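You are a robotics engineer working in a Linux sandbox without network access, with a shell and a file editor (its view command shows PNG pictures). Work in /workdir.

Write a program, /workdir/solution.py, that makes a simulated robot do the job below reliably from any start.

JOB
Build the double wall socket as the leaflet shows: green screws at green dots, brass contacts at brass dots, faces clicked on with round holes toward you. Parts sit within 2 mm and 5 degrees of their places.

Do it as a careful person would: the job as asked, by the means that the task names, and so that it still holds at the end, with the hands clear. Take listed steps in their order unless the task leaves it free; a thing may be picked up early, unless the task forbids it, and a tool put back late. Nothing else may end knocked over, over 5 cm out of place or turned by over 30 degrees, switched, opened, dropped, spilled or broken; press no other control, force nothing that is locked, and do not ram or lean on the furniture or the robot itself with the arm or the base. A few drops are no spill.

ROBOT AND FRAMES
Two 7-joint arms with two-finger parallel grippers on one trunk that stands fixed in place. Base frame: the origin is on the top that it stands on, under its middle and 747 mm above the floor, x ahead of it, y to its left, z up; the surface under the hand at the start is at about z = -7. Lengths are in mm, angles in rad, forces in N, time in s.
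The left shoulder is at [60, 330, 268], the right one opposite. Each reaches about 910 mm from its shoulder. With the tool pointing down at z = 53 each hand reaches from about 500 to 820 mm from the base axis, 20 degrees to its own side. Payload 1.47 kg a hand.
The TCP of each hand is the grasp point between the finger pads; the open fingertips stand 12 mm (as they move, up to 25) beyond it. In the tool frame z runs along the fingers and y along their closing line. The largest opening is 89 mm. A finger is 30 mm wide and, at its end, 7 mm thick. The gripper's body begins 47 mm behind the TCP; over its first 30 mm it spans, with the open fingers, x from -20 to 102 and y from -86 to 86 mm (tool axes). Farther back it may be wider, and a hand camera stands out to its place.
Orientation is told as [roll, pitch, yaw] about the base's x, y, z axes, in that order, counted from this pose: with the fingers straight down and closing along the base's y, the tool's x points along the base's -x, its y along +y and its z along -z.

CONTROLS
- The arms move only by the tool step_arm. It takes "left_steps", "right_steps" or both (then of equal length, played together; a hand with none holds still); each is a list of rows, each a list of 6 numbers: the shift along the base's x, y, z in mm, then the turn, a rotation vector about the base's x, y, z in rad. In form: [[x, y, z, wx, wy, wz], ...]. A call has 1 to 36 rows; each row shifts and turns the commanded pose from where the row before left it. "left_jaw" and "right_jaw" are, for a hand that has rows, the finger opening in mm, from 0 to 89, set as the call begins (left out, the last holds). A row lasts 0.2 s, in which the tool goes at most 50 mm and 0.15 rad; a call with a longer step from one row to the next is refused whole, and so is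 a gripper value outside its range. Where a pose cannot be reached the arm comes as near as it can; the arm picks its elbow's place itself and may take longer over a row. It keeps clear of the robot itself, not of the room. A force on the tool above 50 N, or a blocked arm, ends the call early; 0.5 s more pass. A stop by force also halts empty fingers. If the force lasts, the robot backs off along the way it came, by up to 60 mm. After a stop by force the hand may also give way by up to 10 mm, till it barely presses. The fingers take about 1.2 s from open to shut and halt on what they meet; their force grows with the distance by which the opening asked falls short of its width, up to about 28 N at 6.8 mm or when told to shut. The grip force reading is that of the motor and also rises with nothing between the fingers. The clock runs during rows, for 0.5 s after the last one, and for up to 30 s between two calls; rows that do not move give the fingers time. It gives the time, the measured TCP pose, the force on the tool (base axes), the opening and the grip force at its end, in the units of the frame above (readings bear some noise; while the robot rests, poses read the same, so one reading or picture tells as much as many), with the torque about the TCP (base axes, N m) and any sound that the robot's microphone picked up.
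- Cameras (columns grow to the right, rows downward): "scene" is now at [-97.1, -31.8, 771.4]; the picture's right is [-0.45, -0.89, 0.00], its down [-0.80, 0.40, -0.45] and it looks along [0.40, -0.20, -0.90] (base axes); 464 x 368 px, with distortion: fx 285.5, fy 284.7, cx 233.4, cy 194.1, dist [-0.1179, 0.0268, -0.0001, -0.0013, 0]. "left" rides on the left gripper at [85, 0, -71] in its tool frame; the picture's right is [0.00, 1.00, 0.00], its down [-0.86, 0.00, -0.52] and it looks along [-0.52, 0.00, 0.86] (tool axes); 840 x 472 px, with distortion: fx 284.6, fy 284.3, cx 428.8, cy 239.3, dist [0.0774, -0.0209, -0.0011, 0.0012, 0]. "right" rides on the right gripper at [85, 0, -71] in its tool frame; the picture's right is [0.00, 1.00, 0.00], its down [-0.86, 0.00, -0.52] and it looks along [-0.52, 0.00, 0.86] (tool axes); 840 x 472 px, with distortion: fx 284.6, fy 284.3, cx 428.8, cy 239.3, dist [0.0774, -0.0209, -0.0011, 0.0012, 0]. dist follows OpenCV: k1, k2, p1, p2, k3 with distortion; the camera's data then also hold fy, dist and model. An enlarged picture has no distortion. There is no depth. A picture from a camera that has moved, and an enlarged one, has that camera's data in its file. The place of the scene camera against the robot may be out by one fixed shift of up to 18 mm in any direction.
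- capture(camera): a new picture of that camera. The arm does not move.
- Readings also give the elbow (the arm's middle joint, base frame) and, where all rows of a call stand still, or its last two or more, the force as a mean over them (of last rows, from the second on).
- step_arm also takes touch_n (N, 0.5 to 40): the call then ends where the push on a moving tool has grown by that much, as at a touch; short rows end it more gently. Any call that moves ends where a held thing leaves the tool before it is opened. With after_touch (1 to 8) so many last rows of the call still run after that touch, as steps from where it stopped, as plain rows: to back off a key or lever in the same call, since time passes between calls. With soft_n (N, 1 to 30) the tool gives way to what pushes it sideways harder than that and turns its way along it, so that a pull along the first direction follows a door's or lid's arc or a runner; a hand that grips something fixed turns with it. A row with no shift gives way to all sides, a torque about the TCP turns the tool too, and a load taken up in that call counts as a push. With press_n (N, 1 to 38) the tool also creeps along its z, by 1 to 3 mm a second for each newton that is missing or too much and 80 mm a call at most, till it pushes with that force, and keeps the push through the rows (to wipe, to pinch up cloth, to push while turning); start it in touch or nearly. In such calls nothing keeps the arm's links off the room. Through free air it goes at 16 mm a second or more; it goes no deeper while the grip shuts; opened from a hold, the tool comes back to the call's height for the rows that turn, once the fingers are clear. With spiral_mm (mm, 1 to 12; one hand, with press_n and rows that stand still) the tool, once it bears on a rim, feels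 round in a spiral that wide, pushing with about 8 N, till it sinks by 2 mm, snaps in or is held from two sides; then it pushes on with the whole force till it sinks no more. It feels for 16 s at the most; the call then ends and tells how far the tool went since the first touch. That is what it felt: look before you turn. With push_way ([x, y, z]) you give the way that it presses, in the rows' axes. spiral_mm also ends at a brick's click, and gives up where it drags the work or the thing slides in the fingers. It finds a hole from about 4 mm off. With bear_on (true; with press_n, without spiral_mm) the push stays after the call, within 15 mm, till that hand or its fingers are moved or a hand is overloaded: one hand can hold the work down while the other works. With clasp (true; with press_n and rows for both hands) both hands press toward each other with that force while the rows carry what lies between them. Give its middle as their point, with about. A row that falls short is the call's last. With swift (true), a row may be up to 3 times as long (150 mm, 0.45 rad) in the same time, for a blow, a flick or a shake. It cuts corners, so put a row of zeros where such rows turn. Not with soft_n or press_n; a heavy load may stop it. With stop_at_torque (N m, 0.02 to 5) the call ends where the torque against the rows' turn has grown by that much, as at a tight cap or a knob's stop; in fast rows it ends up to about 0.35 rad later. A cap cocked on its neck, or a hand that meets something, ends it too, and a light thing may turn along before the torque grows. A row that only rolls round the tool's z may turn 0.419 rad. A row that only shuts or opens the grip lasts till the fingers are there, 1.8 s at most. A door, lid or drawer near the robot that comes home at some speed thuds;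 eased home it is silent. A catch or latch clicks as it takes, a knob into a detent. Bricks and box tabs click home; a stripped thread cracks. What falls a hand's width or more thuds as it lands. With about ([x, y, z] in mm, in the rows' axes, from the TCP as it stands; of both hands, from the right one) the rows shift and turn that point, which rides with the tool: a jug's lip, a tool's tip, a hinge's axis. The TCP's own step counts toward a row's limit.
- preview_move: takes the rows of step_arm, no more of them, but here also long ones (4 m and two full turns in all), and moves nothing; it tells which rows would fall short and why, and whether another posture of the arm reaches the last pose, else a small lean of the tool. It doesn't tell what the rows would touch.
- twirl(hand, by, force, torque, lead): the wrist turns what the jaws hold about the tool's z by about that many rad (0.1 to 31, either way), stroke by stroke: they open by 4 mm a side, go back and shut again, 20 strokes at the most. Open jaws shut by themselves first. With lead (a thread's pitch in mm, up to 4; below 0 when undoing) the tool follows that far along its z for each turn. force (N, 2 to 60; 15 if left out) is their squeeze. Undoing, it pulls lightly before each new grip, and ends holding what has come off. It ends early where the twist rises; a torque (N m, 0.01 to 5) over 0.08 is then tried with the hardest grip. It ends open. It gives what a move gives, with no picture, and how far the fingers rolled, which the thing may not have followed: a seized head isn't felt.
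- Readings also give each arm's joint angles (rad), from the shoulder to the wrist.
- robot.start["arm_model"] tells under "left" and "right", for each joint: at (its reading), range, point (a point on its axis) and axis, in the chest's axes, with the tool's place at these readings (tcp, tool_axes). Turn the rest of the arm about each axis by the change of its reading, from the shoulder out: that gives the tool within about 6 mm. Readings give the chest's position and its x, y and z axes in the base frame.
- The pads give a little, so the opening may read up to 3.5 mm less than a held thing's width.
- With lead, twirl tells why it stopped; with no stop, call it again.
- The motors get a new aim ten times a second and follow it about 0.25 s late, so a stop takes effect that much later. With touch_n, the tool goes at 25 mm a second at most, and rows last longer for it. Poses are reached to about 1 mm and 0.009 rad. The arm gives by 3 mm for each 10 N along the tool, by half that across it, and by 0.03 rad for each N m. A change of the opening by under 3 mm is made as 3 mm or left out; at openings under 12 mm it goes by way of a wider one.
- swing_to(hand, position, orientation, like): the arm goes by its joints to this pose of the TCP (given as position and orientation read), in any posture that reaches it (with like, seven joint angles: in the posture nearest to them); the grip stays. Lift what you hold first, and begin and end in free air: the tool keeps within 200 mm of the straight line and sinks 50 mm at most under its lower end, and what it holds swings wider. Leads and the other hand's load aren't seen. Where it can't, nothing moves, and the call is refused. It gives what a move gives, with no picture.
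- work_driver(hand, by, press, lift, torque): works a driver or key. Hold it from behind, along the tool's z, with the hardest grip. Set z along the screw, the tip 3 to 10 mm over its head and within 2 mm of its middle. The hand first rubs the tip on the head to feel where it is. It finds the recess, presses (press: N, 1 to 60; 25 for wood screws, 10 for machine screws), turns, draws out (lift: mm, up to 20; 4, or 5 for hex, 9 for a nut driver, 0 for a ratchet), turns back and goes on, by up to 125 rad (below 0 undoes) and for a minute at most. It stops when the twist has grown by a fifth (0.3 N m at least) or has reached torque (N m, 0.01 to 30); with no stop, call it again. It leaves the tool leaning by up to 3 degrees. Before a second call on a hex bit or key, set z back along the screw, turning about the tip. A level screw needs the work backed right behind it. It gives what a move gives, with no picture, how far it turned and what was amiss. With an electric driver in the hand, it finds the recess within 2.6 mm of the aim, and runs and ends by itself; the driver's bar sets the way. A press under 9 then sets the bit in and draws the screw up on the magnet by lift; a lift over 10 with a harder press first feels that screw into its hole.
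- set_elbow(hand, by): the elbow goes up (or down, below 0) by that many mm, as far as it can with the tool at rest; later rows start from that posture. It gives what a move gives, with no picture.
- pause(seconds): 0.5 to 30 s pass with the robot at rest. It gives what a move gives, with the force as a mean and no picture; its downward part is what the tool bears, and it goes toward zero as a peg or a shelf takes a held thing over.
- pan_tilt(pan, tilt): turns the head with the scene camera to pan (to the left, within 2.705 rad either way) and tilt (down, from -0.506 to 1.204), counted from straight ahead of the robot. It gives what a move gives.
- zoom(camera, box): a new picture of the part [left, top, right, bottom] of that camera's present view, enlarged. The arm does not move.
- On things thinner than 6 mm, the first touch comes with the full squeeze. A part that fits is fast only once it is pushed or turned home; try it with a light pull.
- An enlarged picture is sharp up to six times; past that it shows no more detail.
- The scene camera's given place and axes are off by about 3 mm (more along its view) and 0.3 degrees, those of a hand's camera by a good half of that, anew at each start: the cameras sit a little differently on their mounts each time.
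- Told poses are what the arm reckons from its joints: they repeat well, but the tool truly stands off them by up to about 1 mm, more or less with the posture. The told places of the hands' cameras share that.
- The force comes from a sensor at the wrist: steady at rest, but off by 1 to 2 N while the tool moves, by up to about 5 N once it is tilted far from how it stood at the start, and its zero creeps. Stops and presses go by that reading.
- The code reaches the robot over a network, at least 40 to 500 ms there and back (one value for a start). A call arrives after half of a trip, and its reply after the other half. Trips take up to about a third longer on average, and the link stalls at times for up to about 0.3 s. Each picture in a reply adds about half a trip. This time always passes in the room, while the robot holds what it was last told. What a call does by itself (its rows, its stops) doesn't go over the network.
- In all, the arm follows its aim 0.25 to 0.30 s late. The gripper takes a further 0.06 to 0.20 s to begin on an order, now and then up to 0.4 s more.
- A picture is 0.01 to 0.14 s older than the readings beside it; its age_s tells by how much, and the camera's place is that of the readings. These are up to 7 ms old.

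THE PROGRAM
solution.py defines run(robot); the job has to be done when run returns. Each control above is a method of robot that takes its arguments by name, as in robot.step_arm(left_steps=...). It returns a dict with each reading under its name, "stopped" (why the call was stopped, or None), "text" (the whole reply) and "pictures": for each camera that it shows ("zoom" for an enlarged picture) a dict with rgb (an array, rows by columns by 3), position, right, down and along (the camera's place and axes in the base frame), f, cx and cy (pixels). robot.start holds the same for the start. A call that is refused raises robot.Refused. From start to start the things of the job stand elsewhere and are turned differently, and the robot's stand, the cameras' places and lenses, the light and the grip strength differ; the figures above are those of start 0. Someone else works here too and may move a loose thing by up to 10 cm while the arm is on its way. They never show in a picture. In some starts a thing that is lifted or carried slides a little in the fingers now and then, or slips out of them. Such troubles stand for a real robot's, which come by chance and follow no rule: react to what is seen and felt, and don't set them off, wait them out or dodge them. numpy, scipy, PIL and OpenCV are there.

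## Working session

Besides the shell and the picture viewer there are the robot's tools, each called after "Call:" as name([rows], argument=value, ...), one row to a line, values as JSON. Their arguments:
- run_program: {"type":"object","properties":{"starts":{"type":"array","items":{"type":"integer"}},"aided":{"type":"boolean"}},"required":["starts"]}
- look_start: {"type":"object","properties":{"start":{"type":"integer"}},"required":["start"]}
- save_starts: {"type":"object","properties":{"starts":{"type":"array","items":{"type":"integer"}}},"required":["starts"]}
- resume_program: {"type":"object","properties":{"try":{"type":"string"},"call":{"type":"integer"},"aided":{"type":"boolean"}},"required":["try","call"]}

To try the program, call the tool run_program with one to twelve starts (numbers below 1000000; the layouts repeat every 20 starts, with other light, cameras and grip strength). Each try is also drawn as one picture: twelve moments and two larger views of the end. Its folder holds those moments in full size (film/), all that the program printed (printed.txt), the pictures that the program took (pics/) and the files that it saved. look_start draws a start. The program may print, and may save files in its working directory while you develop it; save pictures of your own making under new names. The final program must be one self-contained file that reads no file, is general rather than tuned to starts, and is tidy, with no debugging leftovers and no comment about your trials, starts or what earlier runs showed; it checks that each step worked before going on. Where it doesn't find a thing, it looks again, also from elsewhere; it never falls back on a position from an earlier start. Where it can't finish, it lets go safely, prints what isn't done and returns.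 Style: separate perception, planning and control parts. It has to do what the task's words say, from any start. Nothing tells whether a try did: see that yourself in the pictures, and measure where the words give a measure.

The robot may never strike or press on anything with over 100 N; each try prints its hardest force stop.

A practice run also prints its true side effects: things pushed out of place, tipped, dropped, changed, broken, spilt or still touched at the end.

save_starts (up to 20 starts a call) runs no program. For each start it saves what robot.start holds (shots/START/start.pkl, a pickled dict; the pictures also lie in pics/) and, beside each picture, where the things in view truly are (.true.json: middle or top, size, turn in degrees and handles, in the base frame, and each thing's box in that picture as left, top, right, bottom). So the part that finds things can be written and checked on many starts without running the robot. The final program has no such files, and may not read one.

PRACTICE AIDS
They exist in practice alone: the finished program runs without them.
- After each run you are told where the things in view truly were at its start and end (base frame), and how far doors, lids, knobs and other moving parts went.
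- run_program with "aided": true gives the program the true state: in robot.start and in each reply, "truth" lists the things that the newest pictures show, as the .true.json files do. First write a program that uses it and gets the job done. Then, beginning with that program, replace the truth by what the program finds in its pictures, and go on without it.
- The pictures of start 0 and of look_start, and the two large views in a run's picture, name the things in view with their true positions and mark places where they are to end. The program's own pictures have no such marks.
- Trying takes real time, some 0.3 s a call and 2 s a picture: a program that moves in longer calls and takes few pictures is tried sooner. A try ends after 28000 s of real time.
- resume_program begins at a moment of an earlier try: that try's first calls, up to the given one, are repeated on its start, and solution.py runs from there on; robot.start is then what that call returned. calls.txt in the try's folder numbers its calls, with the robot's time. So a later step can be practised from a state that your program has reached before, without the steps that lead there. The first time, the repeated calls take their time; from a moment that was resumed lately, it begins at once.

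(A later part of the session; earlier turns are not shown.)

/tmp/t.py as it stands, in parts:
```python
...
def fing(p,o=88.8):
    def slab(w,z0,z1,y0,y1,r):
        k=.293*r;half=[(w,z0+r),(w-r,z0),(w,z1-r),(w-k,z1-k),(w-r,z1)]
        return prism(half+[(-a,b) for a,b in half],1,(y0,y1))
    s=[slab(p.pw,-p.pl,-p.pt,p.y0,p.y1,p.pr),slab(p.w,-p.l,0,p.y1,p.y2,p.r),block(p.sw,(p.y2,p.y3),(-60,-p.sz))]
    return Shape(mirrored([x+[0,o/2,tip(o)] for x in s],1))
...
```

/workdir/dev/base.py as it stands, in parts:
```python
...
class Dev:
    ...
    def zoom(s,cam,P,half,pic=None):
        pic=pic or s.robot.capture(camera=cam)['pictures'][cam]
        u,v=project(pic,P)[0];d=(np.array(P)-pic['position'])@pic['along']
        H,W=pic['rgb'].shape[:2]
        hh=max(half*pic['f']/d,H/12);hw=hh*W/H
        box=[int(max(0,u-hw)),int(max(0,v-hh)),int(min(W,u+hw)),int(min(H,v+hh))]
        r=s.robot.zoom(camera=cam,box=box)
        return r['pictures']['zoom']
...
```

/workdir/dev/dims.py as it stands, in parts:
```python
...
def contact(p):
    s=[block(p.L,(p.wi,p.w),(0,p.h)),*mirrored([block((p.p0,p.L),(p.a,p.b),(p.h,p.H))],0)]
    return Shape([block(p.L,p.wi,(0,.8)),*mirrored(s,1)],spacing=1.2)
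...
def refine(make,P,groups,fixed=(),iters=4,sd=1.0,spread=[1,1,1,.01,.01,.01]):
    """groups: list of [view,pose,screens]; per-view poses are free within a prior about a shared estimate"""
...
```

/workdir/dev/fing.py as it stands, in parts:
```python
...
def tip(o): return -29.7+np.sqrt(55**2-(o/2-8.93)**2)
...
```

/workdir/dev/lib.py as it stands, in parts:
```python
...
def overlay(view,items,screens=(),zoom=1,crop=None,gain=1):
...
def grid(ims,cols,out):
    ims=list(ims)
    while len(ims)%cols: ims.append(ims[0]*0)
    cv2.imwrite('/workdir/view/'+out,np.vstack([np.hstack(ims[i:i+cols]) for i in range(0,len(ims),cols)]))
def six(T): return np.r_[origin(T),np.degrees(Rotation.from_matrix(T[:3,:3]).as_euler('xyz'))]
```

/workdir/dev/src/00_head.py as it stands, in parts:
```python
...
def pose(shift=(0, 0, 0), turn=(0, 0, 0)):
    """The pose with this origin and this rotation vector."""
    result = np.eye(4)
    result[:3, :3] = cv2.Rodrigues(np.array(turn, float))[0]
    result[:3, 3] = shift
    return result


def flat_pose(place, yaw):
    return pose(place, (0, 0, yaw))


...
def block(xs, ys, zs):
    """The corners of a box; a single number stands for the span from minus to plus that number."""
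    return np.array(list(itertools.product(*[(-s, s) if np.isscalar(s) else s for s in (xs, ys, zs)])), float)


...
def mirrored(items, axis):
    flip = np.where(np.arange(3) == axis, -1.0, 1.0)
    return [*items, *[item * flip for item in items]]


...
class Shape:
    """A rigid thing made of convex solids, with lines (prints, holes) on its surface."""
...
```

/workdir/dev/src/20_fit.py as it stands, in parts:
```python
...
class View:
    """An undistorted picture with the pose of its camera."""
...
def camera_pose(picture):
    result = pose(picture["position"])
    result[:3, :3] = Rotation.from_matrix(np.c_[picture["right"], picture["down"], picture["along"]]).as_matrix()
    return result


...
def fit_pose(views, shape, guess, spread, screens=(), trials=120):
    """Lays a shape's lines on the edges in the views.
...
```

View /workdir/view/a.png

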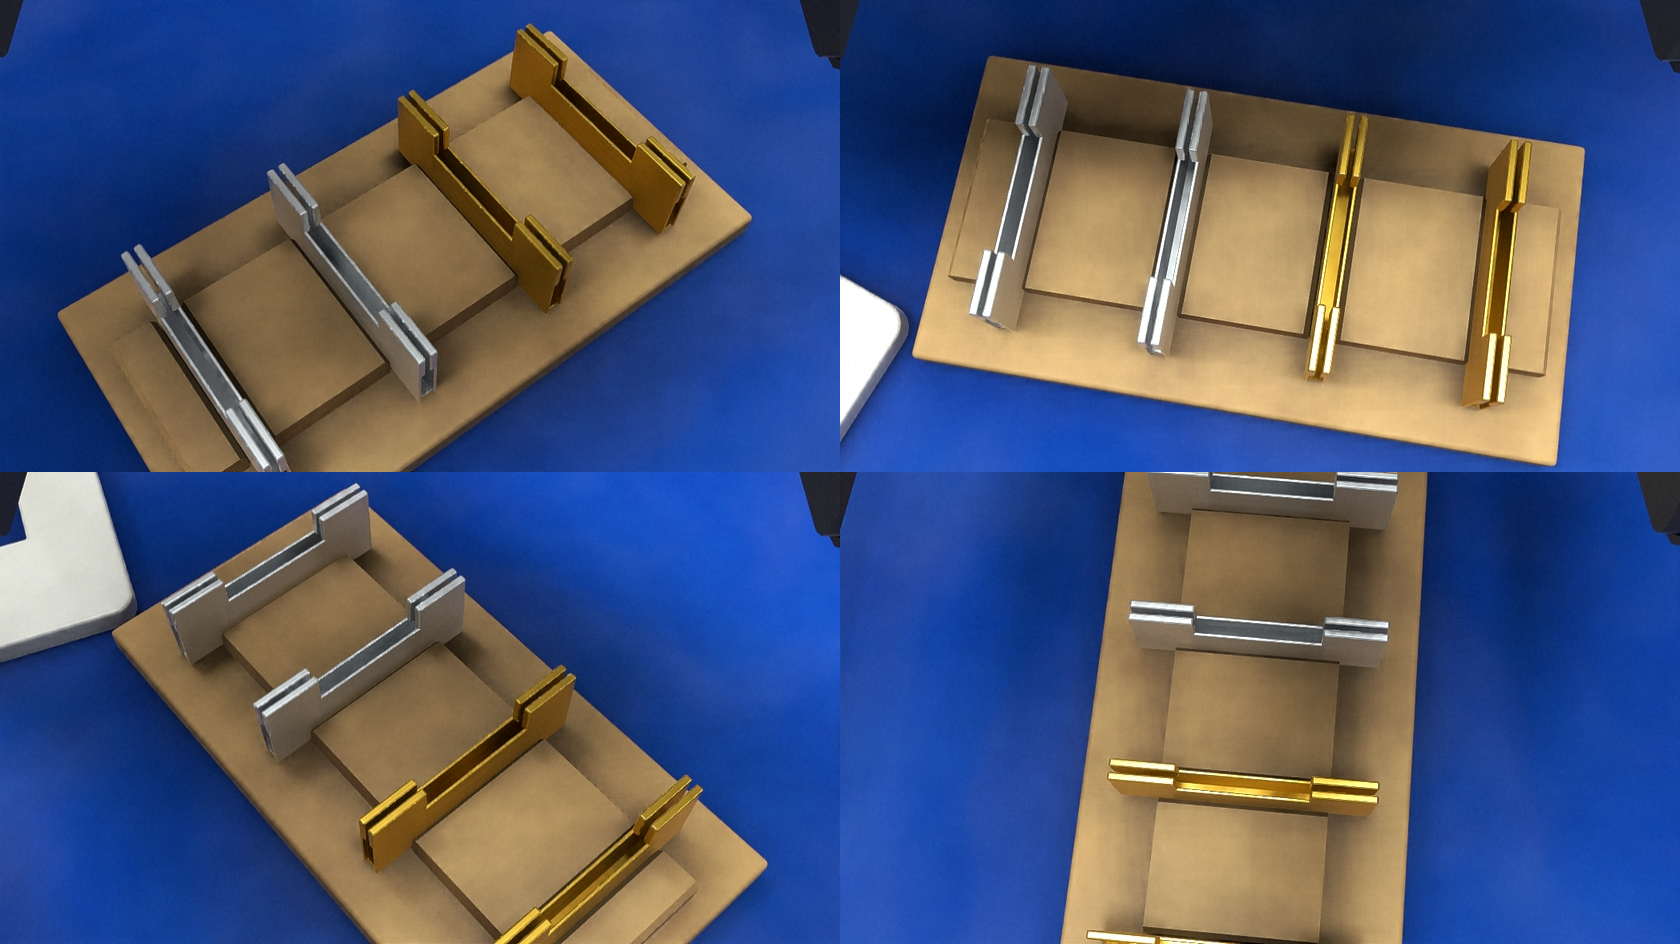

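```bash
cd /workdir/dev; python3 - <<'E'
from dims import *
D=pickle.load(open('metro_fixed.pkl','rb'));r=np.radians
vs=[View(d['pic'],camera_pose(d['pic'])) for d in D if d['name']=='tray']
def tray(p):
    return Shape([block(p.X,p.Y,(-p.T,0)),*[block(p.b,15-p.g,(0,p.h))+[0,y,0] for y in(-30,0,30)],*mirrored([block(p.b,(45+p.g,p.e),(0,p.h))],1)],spacing=2.5)
C=contact(NS(L=24,w=1.98,wi=1.4,h=11.4,H=17.5,p0=12.05,a=.61,b=1.84))
T=flat_pose([224.2,-176,2.5],r(-7.1));P=dict(X=30,Y=60,T=6,b=17,g=2.5,h=5,e=56)
f=fit_pose(vs[:6],tray(NS(**P)),T,[1.5,1.5,1.5,.003,.003,.02]);print(six(f.pose),f.support)
scr=[]
for y in(45,15,-15,-45):
    c=fit_pose(vs[:6],C,f.pose@pose([0,y,0]),[1.5,1,1.5,.02,.01,.02]);print(six(c.pose),c.support);scr.append((C,c.pose))
G=[[v,f.pose,scr] for v in vs];P,sh=refine(tray,P,G,(),7,sd=2)
grid([overlay(g[0],[(sh,g[3].pose),*scr],crop=(800,500)) for g in G[:2]],2,'a.png')
E
cd /workdir; cat > solution.py <<'E'
import numpy as np,pickle
def run(robot):
    st=robot.start
    z=[max(0,380-st[h+'_position'][2])/4 for h in('left','right')]
    robot.step_arm(left_steps=[[0,0,z[0],0,0,0]]*4,right_steps=[[0,0,z[1],0,0,0]]*4)
    robot.swing_to(hand='right',position=[68,-730,380],orientation=[0,0,0],like=[-1.531,-0.26,-0.016,1.96,-0.005,1.443,1.597])
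    r=robot.swing_to(hand='left',position=[68,730,380],orientation=[0,0,1.57],like=[-1.531,-0.26,-0.016,1.96,-0.005,1.443,-3])
    robot.pan_tilt(pan=0,tilt=1.1)
    out=[robot.capture(camera='scene')['pictures']['scene']]
    r=robot.zoom(camera='scene',box=[0,0,464,368]);out.append(r['pictures']['zoom'])
    for y in (90,160,230):
        for x in (0,82,164,246,328):
            out.append(robot.zoom(camera='scene',box=[x,y,x+136,y+108])['pictures']['zoom'])
    pickle.dump((out,r['truth']),open('scene.pkl','wb'))
E
```

```text
[ 223.36 -174.43    4.73    0.08   -0.06   -6.98] 0.29760329669979474
[ 229.36 -130.86    3.87    0.51    0.26   -6.83] 0.5702138351238869
[ 226.06 -160.74    3.9     0.19   -0.07   -7.03] 0.5194001369819401
[ 222.32 -190.7     3.95   -0.61   -0.08   -7.05] 0.5287511720797313
[ 218.77 -220.41    4.07   -0.56   -0.13   -6.97] 0.5125927417323316
{'X': 30.5, 'Y': 60.44, 'T': 4.62, 'b': 16.9, 'g': 2.48, 'h': 5.97, 'e': 56.09}
support [0.44 0.47 0.46 0.53 0.48 0.48 0.45 0.58 0.45]
 mean [ 223.38 -175.01    4.67    0.05    0.     -7.06] sd [0.78 0.86 1.09 0.27 0.28 0.07]
```

View /workdir/view/a.png

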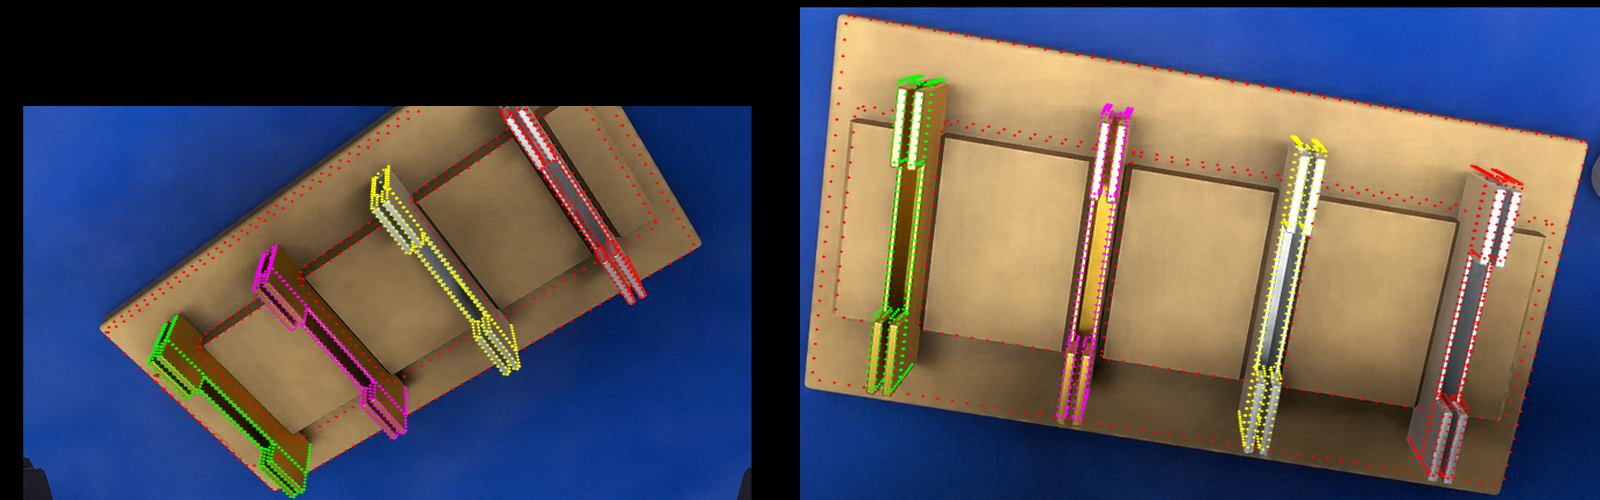

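Call:
run_program(starts=[0,4,9,12,18], aided=true)

```text
start 0: the program ran to its end; ended at 21 s after 21 calls; force stops 0; side effects: none; picture: runs/012_start0/film.png
truly, at the start (base frame, mm): socket bracket middle [331.0, -28.0, 3.0], turned -36.0 degrees; socket back middle [435.0, 137.0, 1.0], turned -6.0 degrees; brass contact middle [217.0, -330.0, 8.0], turned -10.0 degrees; tinned contact middle [206.0, -389.0, 8.0], turned -10.0 degrees; socket bracket middle [264.0, 107.0, 3.0], turned -176.0 degrees; socket back middle [112.0, -144.0, 1.0], turned 61.0 degrees; brass contact middle [211.0, -359.0, 8.0], turned -10.0 degrees; tinned contact middle [200.0, -418.0, 8.0], turned -10.0 degrees; wall plate middle [201.0, -551.0, 16.0], turned 47.0 degrees; socket face middle [158.0, -493.0, 2.0], turned 157.0 degrees; socket face middle [447.0, 12.0, 2.0], turned 109.0 degrees; zinc bracket middle [143.0, -639.0, 3.0], turned -79.0 degrees; leaflet middle [588.0, -275.0, 126.0], turned -101.0 degrees; zinc bracket middle [222.0, -627.0, 3.0], turned 87.0 degrees; bare zinc bracket middle [305.0, -819.0, 3.0], turned -7.0 degrees; zinc bracket middle [329.0, -742.0, 3.0], turned 178.0 degrees
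truly, at the end (base frame, mm): socket bracket middle [331.0, -28.0, 3.0], turned -36.0 degrees; socket back middle [435.0, 137.0, 1.0], turned -6.0 degrees; brass contact middle [217.0, -330.0, 8.0], turned -10.0 degrees; tinned contact middle [206.0, -389.0, 8.0], turned -10.0 degrees; socket bracket middle [264.0, 107.0, 3.0], turned -176.0 degrees; socket back middle [112.0, -144.0, 1.0], turned 61.0 degrees; brass contact middle [211.0, -359.0, 8.0], turned -10.0 degrees; tinned contact middle [200.0, -418.0, 8.0], turned -10.0 degrees; wall plate middle [201.0, -551.0, 16.0], turned 47.0 degrees; socket face middle [158.0, -493.0, 2.0], turned 157.0 degrees; socket face middle [447.0, 12.0, 2.0], turned 109.0 degrees; zinc bracket middle [143.0, -639.0, 3.0], turned -79.0 degrees; zinc bracket middle [222.0, -627.0, 3.0], turned 87.0 degrees

start 4: the program ran to its end; ended at 20 s after 21 calls; force stops 0; side effects: none; picture: runs/012_start4/film.png
truly, at the start (base frame, mm): socket bracket middle [442.0, 289.0, 6.0], turned -14.0 degrees; socket back middle [469.0, 163.0, 3.0], turned -87.0 degrees; brass contact middle [283.0, 48.0, 10.0], turned -14.0 degrees; socket bracket middle [329.0, 353.0, 6.0], turned 143.0 degrees; socket back middle [581.0, 424.0, 3.0], turned 79.0 degrees; wall plate middle [164.0, -145.0, 10.0], turned 125.0 degrees; socket face middle [227.0, -155.0, 5.0], turned 89.0 degrees; socket face middle [169.0, 335.0, 5.0], turned -163.0 degrees; leaflet middle [642.0, 113.0, 128.0], turned -101.0 degrees; zinc bracket middle [385.0, -282.0, 6.0], turned 0.0 degrees
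truly, at the end (base frame, mm): socket bracket middle [442.0, 289.0, 6.0], turned -14.0 degrees; socket back middle [469.0, 163.0, 3.0], turned -87.0 degrees; brass contact middle [283.0, 48.0, 10.0], turned -14.0 degrees; tinned contact middle [269.0, -10.0, 10.0], turned -14.0 degrees; socket bracket middle [329.0, 353.0, 6.0], turned 143.0 degrees; socket back middle [581.0, 424.0, 3.0], turned 79.0 degrees; brass contact middle [276.0, 19.0, 10.0], turned -14.0 degrees; tinned contact middle [261.0, -39.0, 10.0], turned -14.0 degrees; wall plate middle [164.0, -145.0, 10.0], turned 125.0 degrees; socket face middle [227.0, -155.0, 5.0], turned 89.0 degrees; socket face middle [169.0, 335.0, 5.0], turned -163.0 degrees; zinc bracket middle [108.0, -882.0, 6.0], turned -112.0 degrees; zinc bracket middle [260.0, -771.0, 6.0], turned -24.0 degrees; zinc bracket middle [270.0, -691.0, 6.0], turned 160.0 degrees; bare zinc bracket middle [236.0, -848.0, 6.0], turned 157.0 degrees

start 9: the program ran to its end; ended at 25 s after 21 calls; force stops 0; side effects: none; picture: runs/012_start9/film.png
truly, at the start (base frame, mm): socket bracket middle [176.0, 26.0, 8.0], turned 52.0 degrees; socket back middle [399.0, 102.0, 6.0], turned -14.0 degrees; brass contact middle [298.0, -181.0, 13.0], turned 10.0 degrees; tinned contact middle [308.0, -240.0, 13.0], turned 10.0 degrees; socket bracket middle [140.0, 207.0, 8.0], turned -158.0 degrees; socket back middle [429.0, -106.0, 6.0], turned 120.0 degrees; brass contact middle [303.0, -211.0, 13.0], turned 10.0 degrees; tinned contact middle [313.0, -270.0, 13.0], turned 10.0 degrees; wall plate middle [424.0, -174.0, 19.0], turned -123.0 degrees; socket face middle [263.0, -383.0, 7.0], turned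 -100.0 degrees; socket face middle [424.0, 2.0, 7.0], turned -19.0 degrees; zinc bracket middle [527.0, -440.0, 8.0], turned 24.0 degrees; zinc bracket middle [411.0, -476.0, 8.0], turned 92.0 degrees; zinc bracket middle [548.0, -527.0, 8.0], turned -162.0 degrees; zinc bracket middle [333.0, -495.0, 8.0], turned -74.0 degrees; leaflet middle [623.0, -47.0, 131.0], turned -85.0 degrees
truly, at the end (base frame, mm): socket bracket middle [176.0, 26.0, 8.0], turned 52.0 degrees; socket back middle [399.0, 102.0, 6.0], turned -14.0 degrees; brass contact middle [298.0, -181.0, 13.0], turned 10.0 degrees; tinned contact middle [308.0, -240.0, 13.0], turned 10.0 degrees; socket bracket middle [140.0, 207.0, 8.0], turned -158.0 degrees; socket back middle [429.0, -106.0, 6.0], turned 120.0 degrees; brass contact middle [303.0, -211.0, 13.0], turned 10.0 degrees; tinned contact middle [313.0, -270.0, 13.0], turned 10.0 degrees; wall plate middle [424.0, -174.0, 19.0], turned -123.0 degrees; socket face middle [263.0, -383.0, 7.0], turned -100.0 degrees; socket face middle [424.0, 2.0, 7.0], turned -19.0 degrees

start 12: the program ran to its end; ended at 22 s after 21 calls; force stops 0; side effects: none; picture: runs/012_start12/film.png
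truly, at the start (base frame, mm): socket bracket middle [383.0, 338.0, 8.0], turned -5.0 degrees; socket back middle [461.0, 397.0, 6.0], turned 18.0 degrees; tinned contact middle [266.0, 14.0, 13.0], turned -9.0 degrees; socket bracket middle [355.0, 459.0, 8.0], turned -154.0 degrees; socket back middle [215.0, 481.0, 6.0], turned 47.0 degrees; brass contact middle [270.0, 44.0, 13.0], turned -9.0 degrees; wall plate middle [199.0, -123.0, 13.0], turned -35.0 degrees; socket face middle [423.0, -141.0, 7.0], turned -102.0 degrees; socket face middle [291.0, 583.0, 7.0], turned -178.0 degrees; leaflet middle [658.0, 175.0, 130.0], turned -98.0 degrees; zinc bracket middle [407.0, -246.0, 8.0], turned 5.0 degrees; zinc bracket middle [273.0, -216.0, 8.0], turned 70.0 degrees
truly, at the end (base frame, mm): socket bracket middle [383.0, 338.0, 8.0], turned -5.0 degrees; socket back middle [461.0, 397.0, 6.0], turned 18.0 degrees; brass contact middle [275.0, 73.0, 13.0], turned -9.0 degrees; tinned contact middle [266.0, 14.0, 13.0], turned -9.0 degrees; socket bracket middle [355.0, 459.0, 8.0], turned -154.0 degrees; socket back middle [215.0, 481.0, 6.0], turned 47.0 degrees; brass contact middle [270.0, 44.0, 13.0], turned -9.0 degrees; tinned contact middle [261.0, -16.0, 13.0], turned -9.0 degrees; wall plate middle [199.0, -123.0, 13.0], turned -35.0 degrees; socket face middle [423.0, -141.0, 7.0], turned -102.0 degrees; socket face middle [291.0, 583.0, 7.0], turned -178.0 degrees; zinc bracket middle [187.0, -870.0, 8.0], turned -107.0 degrees

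start 18: the program ran to its end; ended at 13 s after 21 calls; force stops 0; side effects: none; picture: runs/012_start18/film.png
truly, at the start (base frame, mm): socket bracket middle [250.0, 67.0, 3.0], turned -23.0 degrees; socket back middle [144.0, -42.0, 0.0], turned 165.0 degrees; brass contact middle [268.0, -220.0, 7.0], turned -4.0 degrees; tinned contact middle [263.0, -280.0, 7.0], turned -4.0 degrees; socket bracket middle [398.0, 176.0, 3.0], turned -152.0 degrees; socket back middle [143.0, 244.0, 0.0], turned 140.0 degrees; brass contact middle [265.0, -250.0, 7.0], turned -4.0 degrees; tinned contact middle [261.0, -310.0, 7.0], turned -4.0 degrees; wall plate middle [441.0, 26.0, 1.0], turned 174.0 degrees; socket face middle [335.0, -418.0, 2.0], turned 102.0 degrees; socket face middle [421.0, 295.0, 2.0], turned -44.0 degrees; leaflet middle [638.0, -101.0, 125.0], turned -96.0 degrees
truly, at the end (base frame, mm): socket bracket middle [250.0, 67.0, 3.0], turned -23.0 degrees; socket back middle [144.0, -42.0, 0.0], turned 165.0 degrees; brass contact middle [268.0, -220.0, 7.0], turned -4.0 degrees; tinned contact middle [263.0, -280.0, 7.0], turned -4.0 degrees; socket bracket middle [398.0, 176.0, 3.0], turned -152.0 degrees; socket back middle [143.0, 244.0, 0.0], turned 140.0 degrees; brass contact middle [265.0, -250.0, 7.0], turned -4.0 degrees; tinned contact middle [261.0, -310.0, 7.0], turned -4.0 degrees; wall plate middle [441.0, 26.0, 1.0], turned 174.0 degrees; socket face middle [335.0, -418.0, 2.0], turned 102.0 degrees; socket face middle [421.0, 295.0, 2.0], turned -44.0 degrees
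```

```bash
cd /workdir/dev; python3 - <<'E'
from dims import *
D=pickle.load(open('metro_fixed.pkl','rb'));r=np.radians
vs=[View(d['pic'],camera_pose(d['pic'])) for d in D if d['name']=='tray']
def tray(p):
    return Shape([block(p.X,p.Y,(-p.T,0)),*[block(p.b,15-p.g,(0,p.h))+[0,y,0] for y in(-30,0,30)],*mirrored([block(p.b,(45+p.g,p.e),(0,p.h))],1)],spacing=2.5)
C=contact(NS(L=24,w=1.98,wi=1.4,h=11.4,H=17.5,p0=12.05,a=.61,b=1.84))
T=flat_pose([224.13,-175.68,3.5],r(-7.05));P=dict(X=30,Y=62,T=6,b=16,g=2.4,h=4,e=57)
scr=[(C,T@pose([0,y,.4])) for y in(45,15,-15,-45)]
G=[[v,T,scr] for v in vs];P,sh=refine(tray,P,G,(),7,sd=2,spread=[.3,.3,.3,.003,.003,.003])
grid([overlay(g[0],[(sh,g[3].pose),*scr],crop=(600,380)) for g in G[:3]],3,'a.png')
ims=[]
for s in (0,4,9,12,18):
    o,t=pickle.load(open(f'../runs/012_start{s}/scene.pkl','rb'))
    print([ (p['rgb'].shape,p['f'],p['cx'],p['cy']) for p in o[:3]])
    ims+=[cv2.resize(o[i]['rgb'][...,::-1],(464,368)) for i in (0,8,9,10)]
grid(ims[:4]+ims[8:12]+ims[16:],4,'b.png')
E
```

```text
{'X': 31.04, 'Y': 61.82, 'T': 1.62, 'b': 16.16, 'g': 2.38, 'h': 4.74, 'e': 57.1}
support [0.5  0.53 0.53 0.46 0.51 0.52 0.54 0.51 0.58]
 mean [ 224.31 -175.59    3.37   -0.01    0.02   -7.03] sd [0.52 0.14 0.27 0.09 0.07 0.04]
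[((368, 464, 3), 285.5, 233.4, 194.1), ((374, 464, 3), 253.0, 232.1, 196.4), ((374, 464, 3), 847.4, 756.6, 350.0)]
[((368, 464, 3), 259.3, 233.4, 194.1), ((374, 464, 3), 226.9, 232.0, 195.8), ((374, 464, 3), 751.9, 750.8, 348.7)]
[((368, 464, 3), 209.7, 233.4, 194.1), ((374, 464, 3), 183.0, 231.7, 195.3), ((374, 464, 3), 585.6, 742.5, 347.0)]
[((368, 464, 3), 271.7, 233.4, 194.1), ((374, 464, 3), 239.1, 232.1, 194.9), ((374, 464, 3), 796.9, 753.7, 349.2)]
[((368, 464, 3), 246.1, 233.4, 194.1), ((374, 464, 3), 214.5, 231.9, 195.1), ((374, 464, 3), 705.3, 747.9, 348.1)]
```

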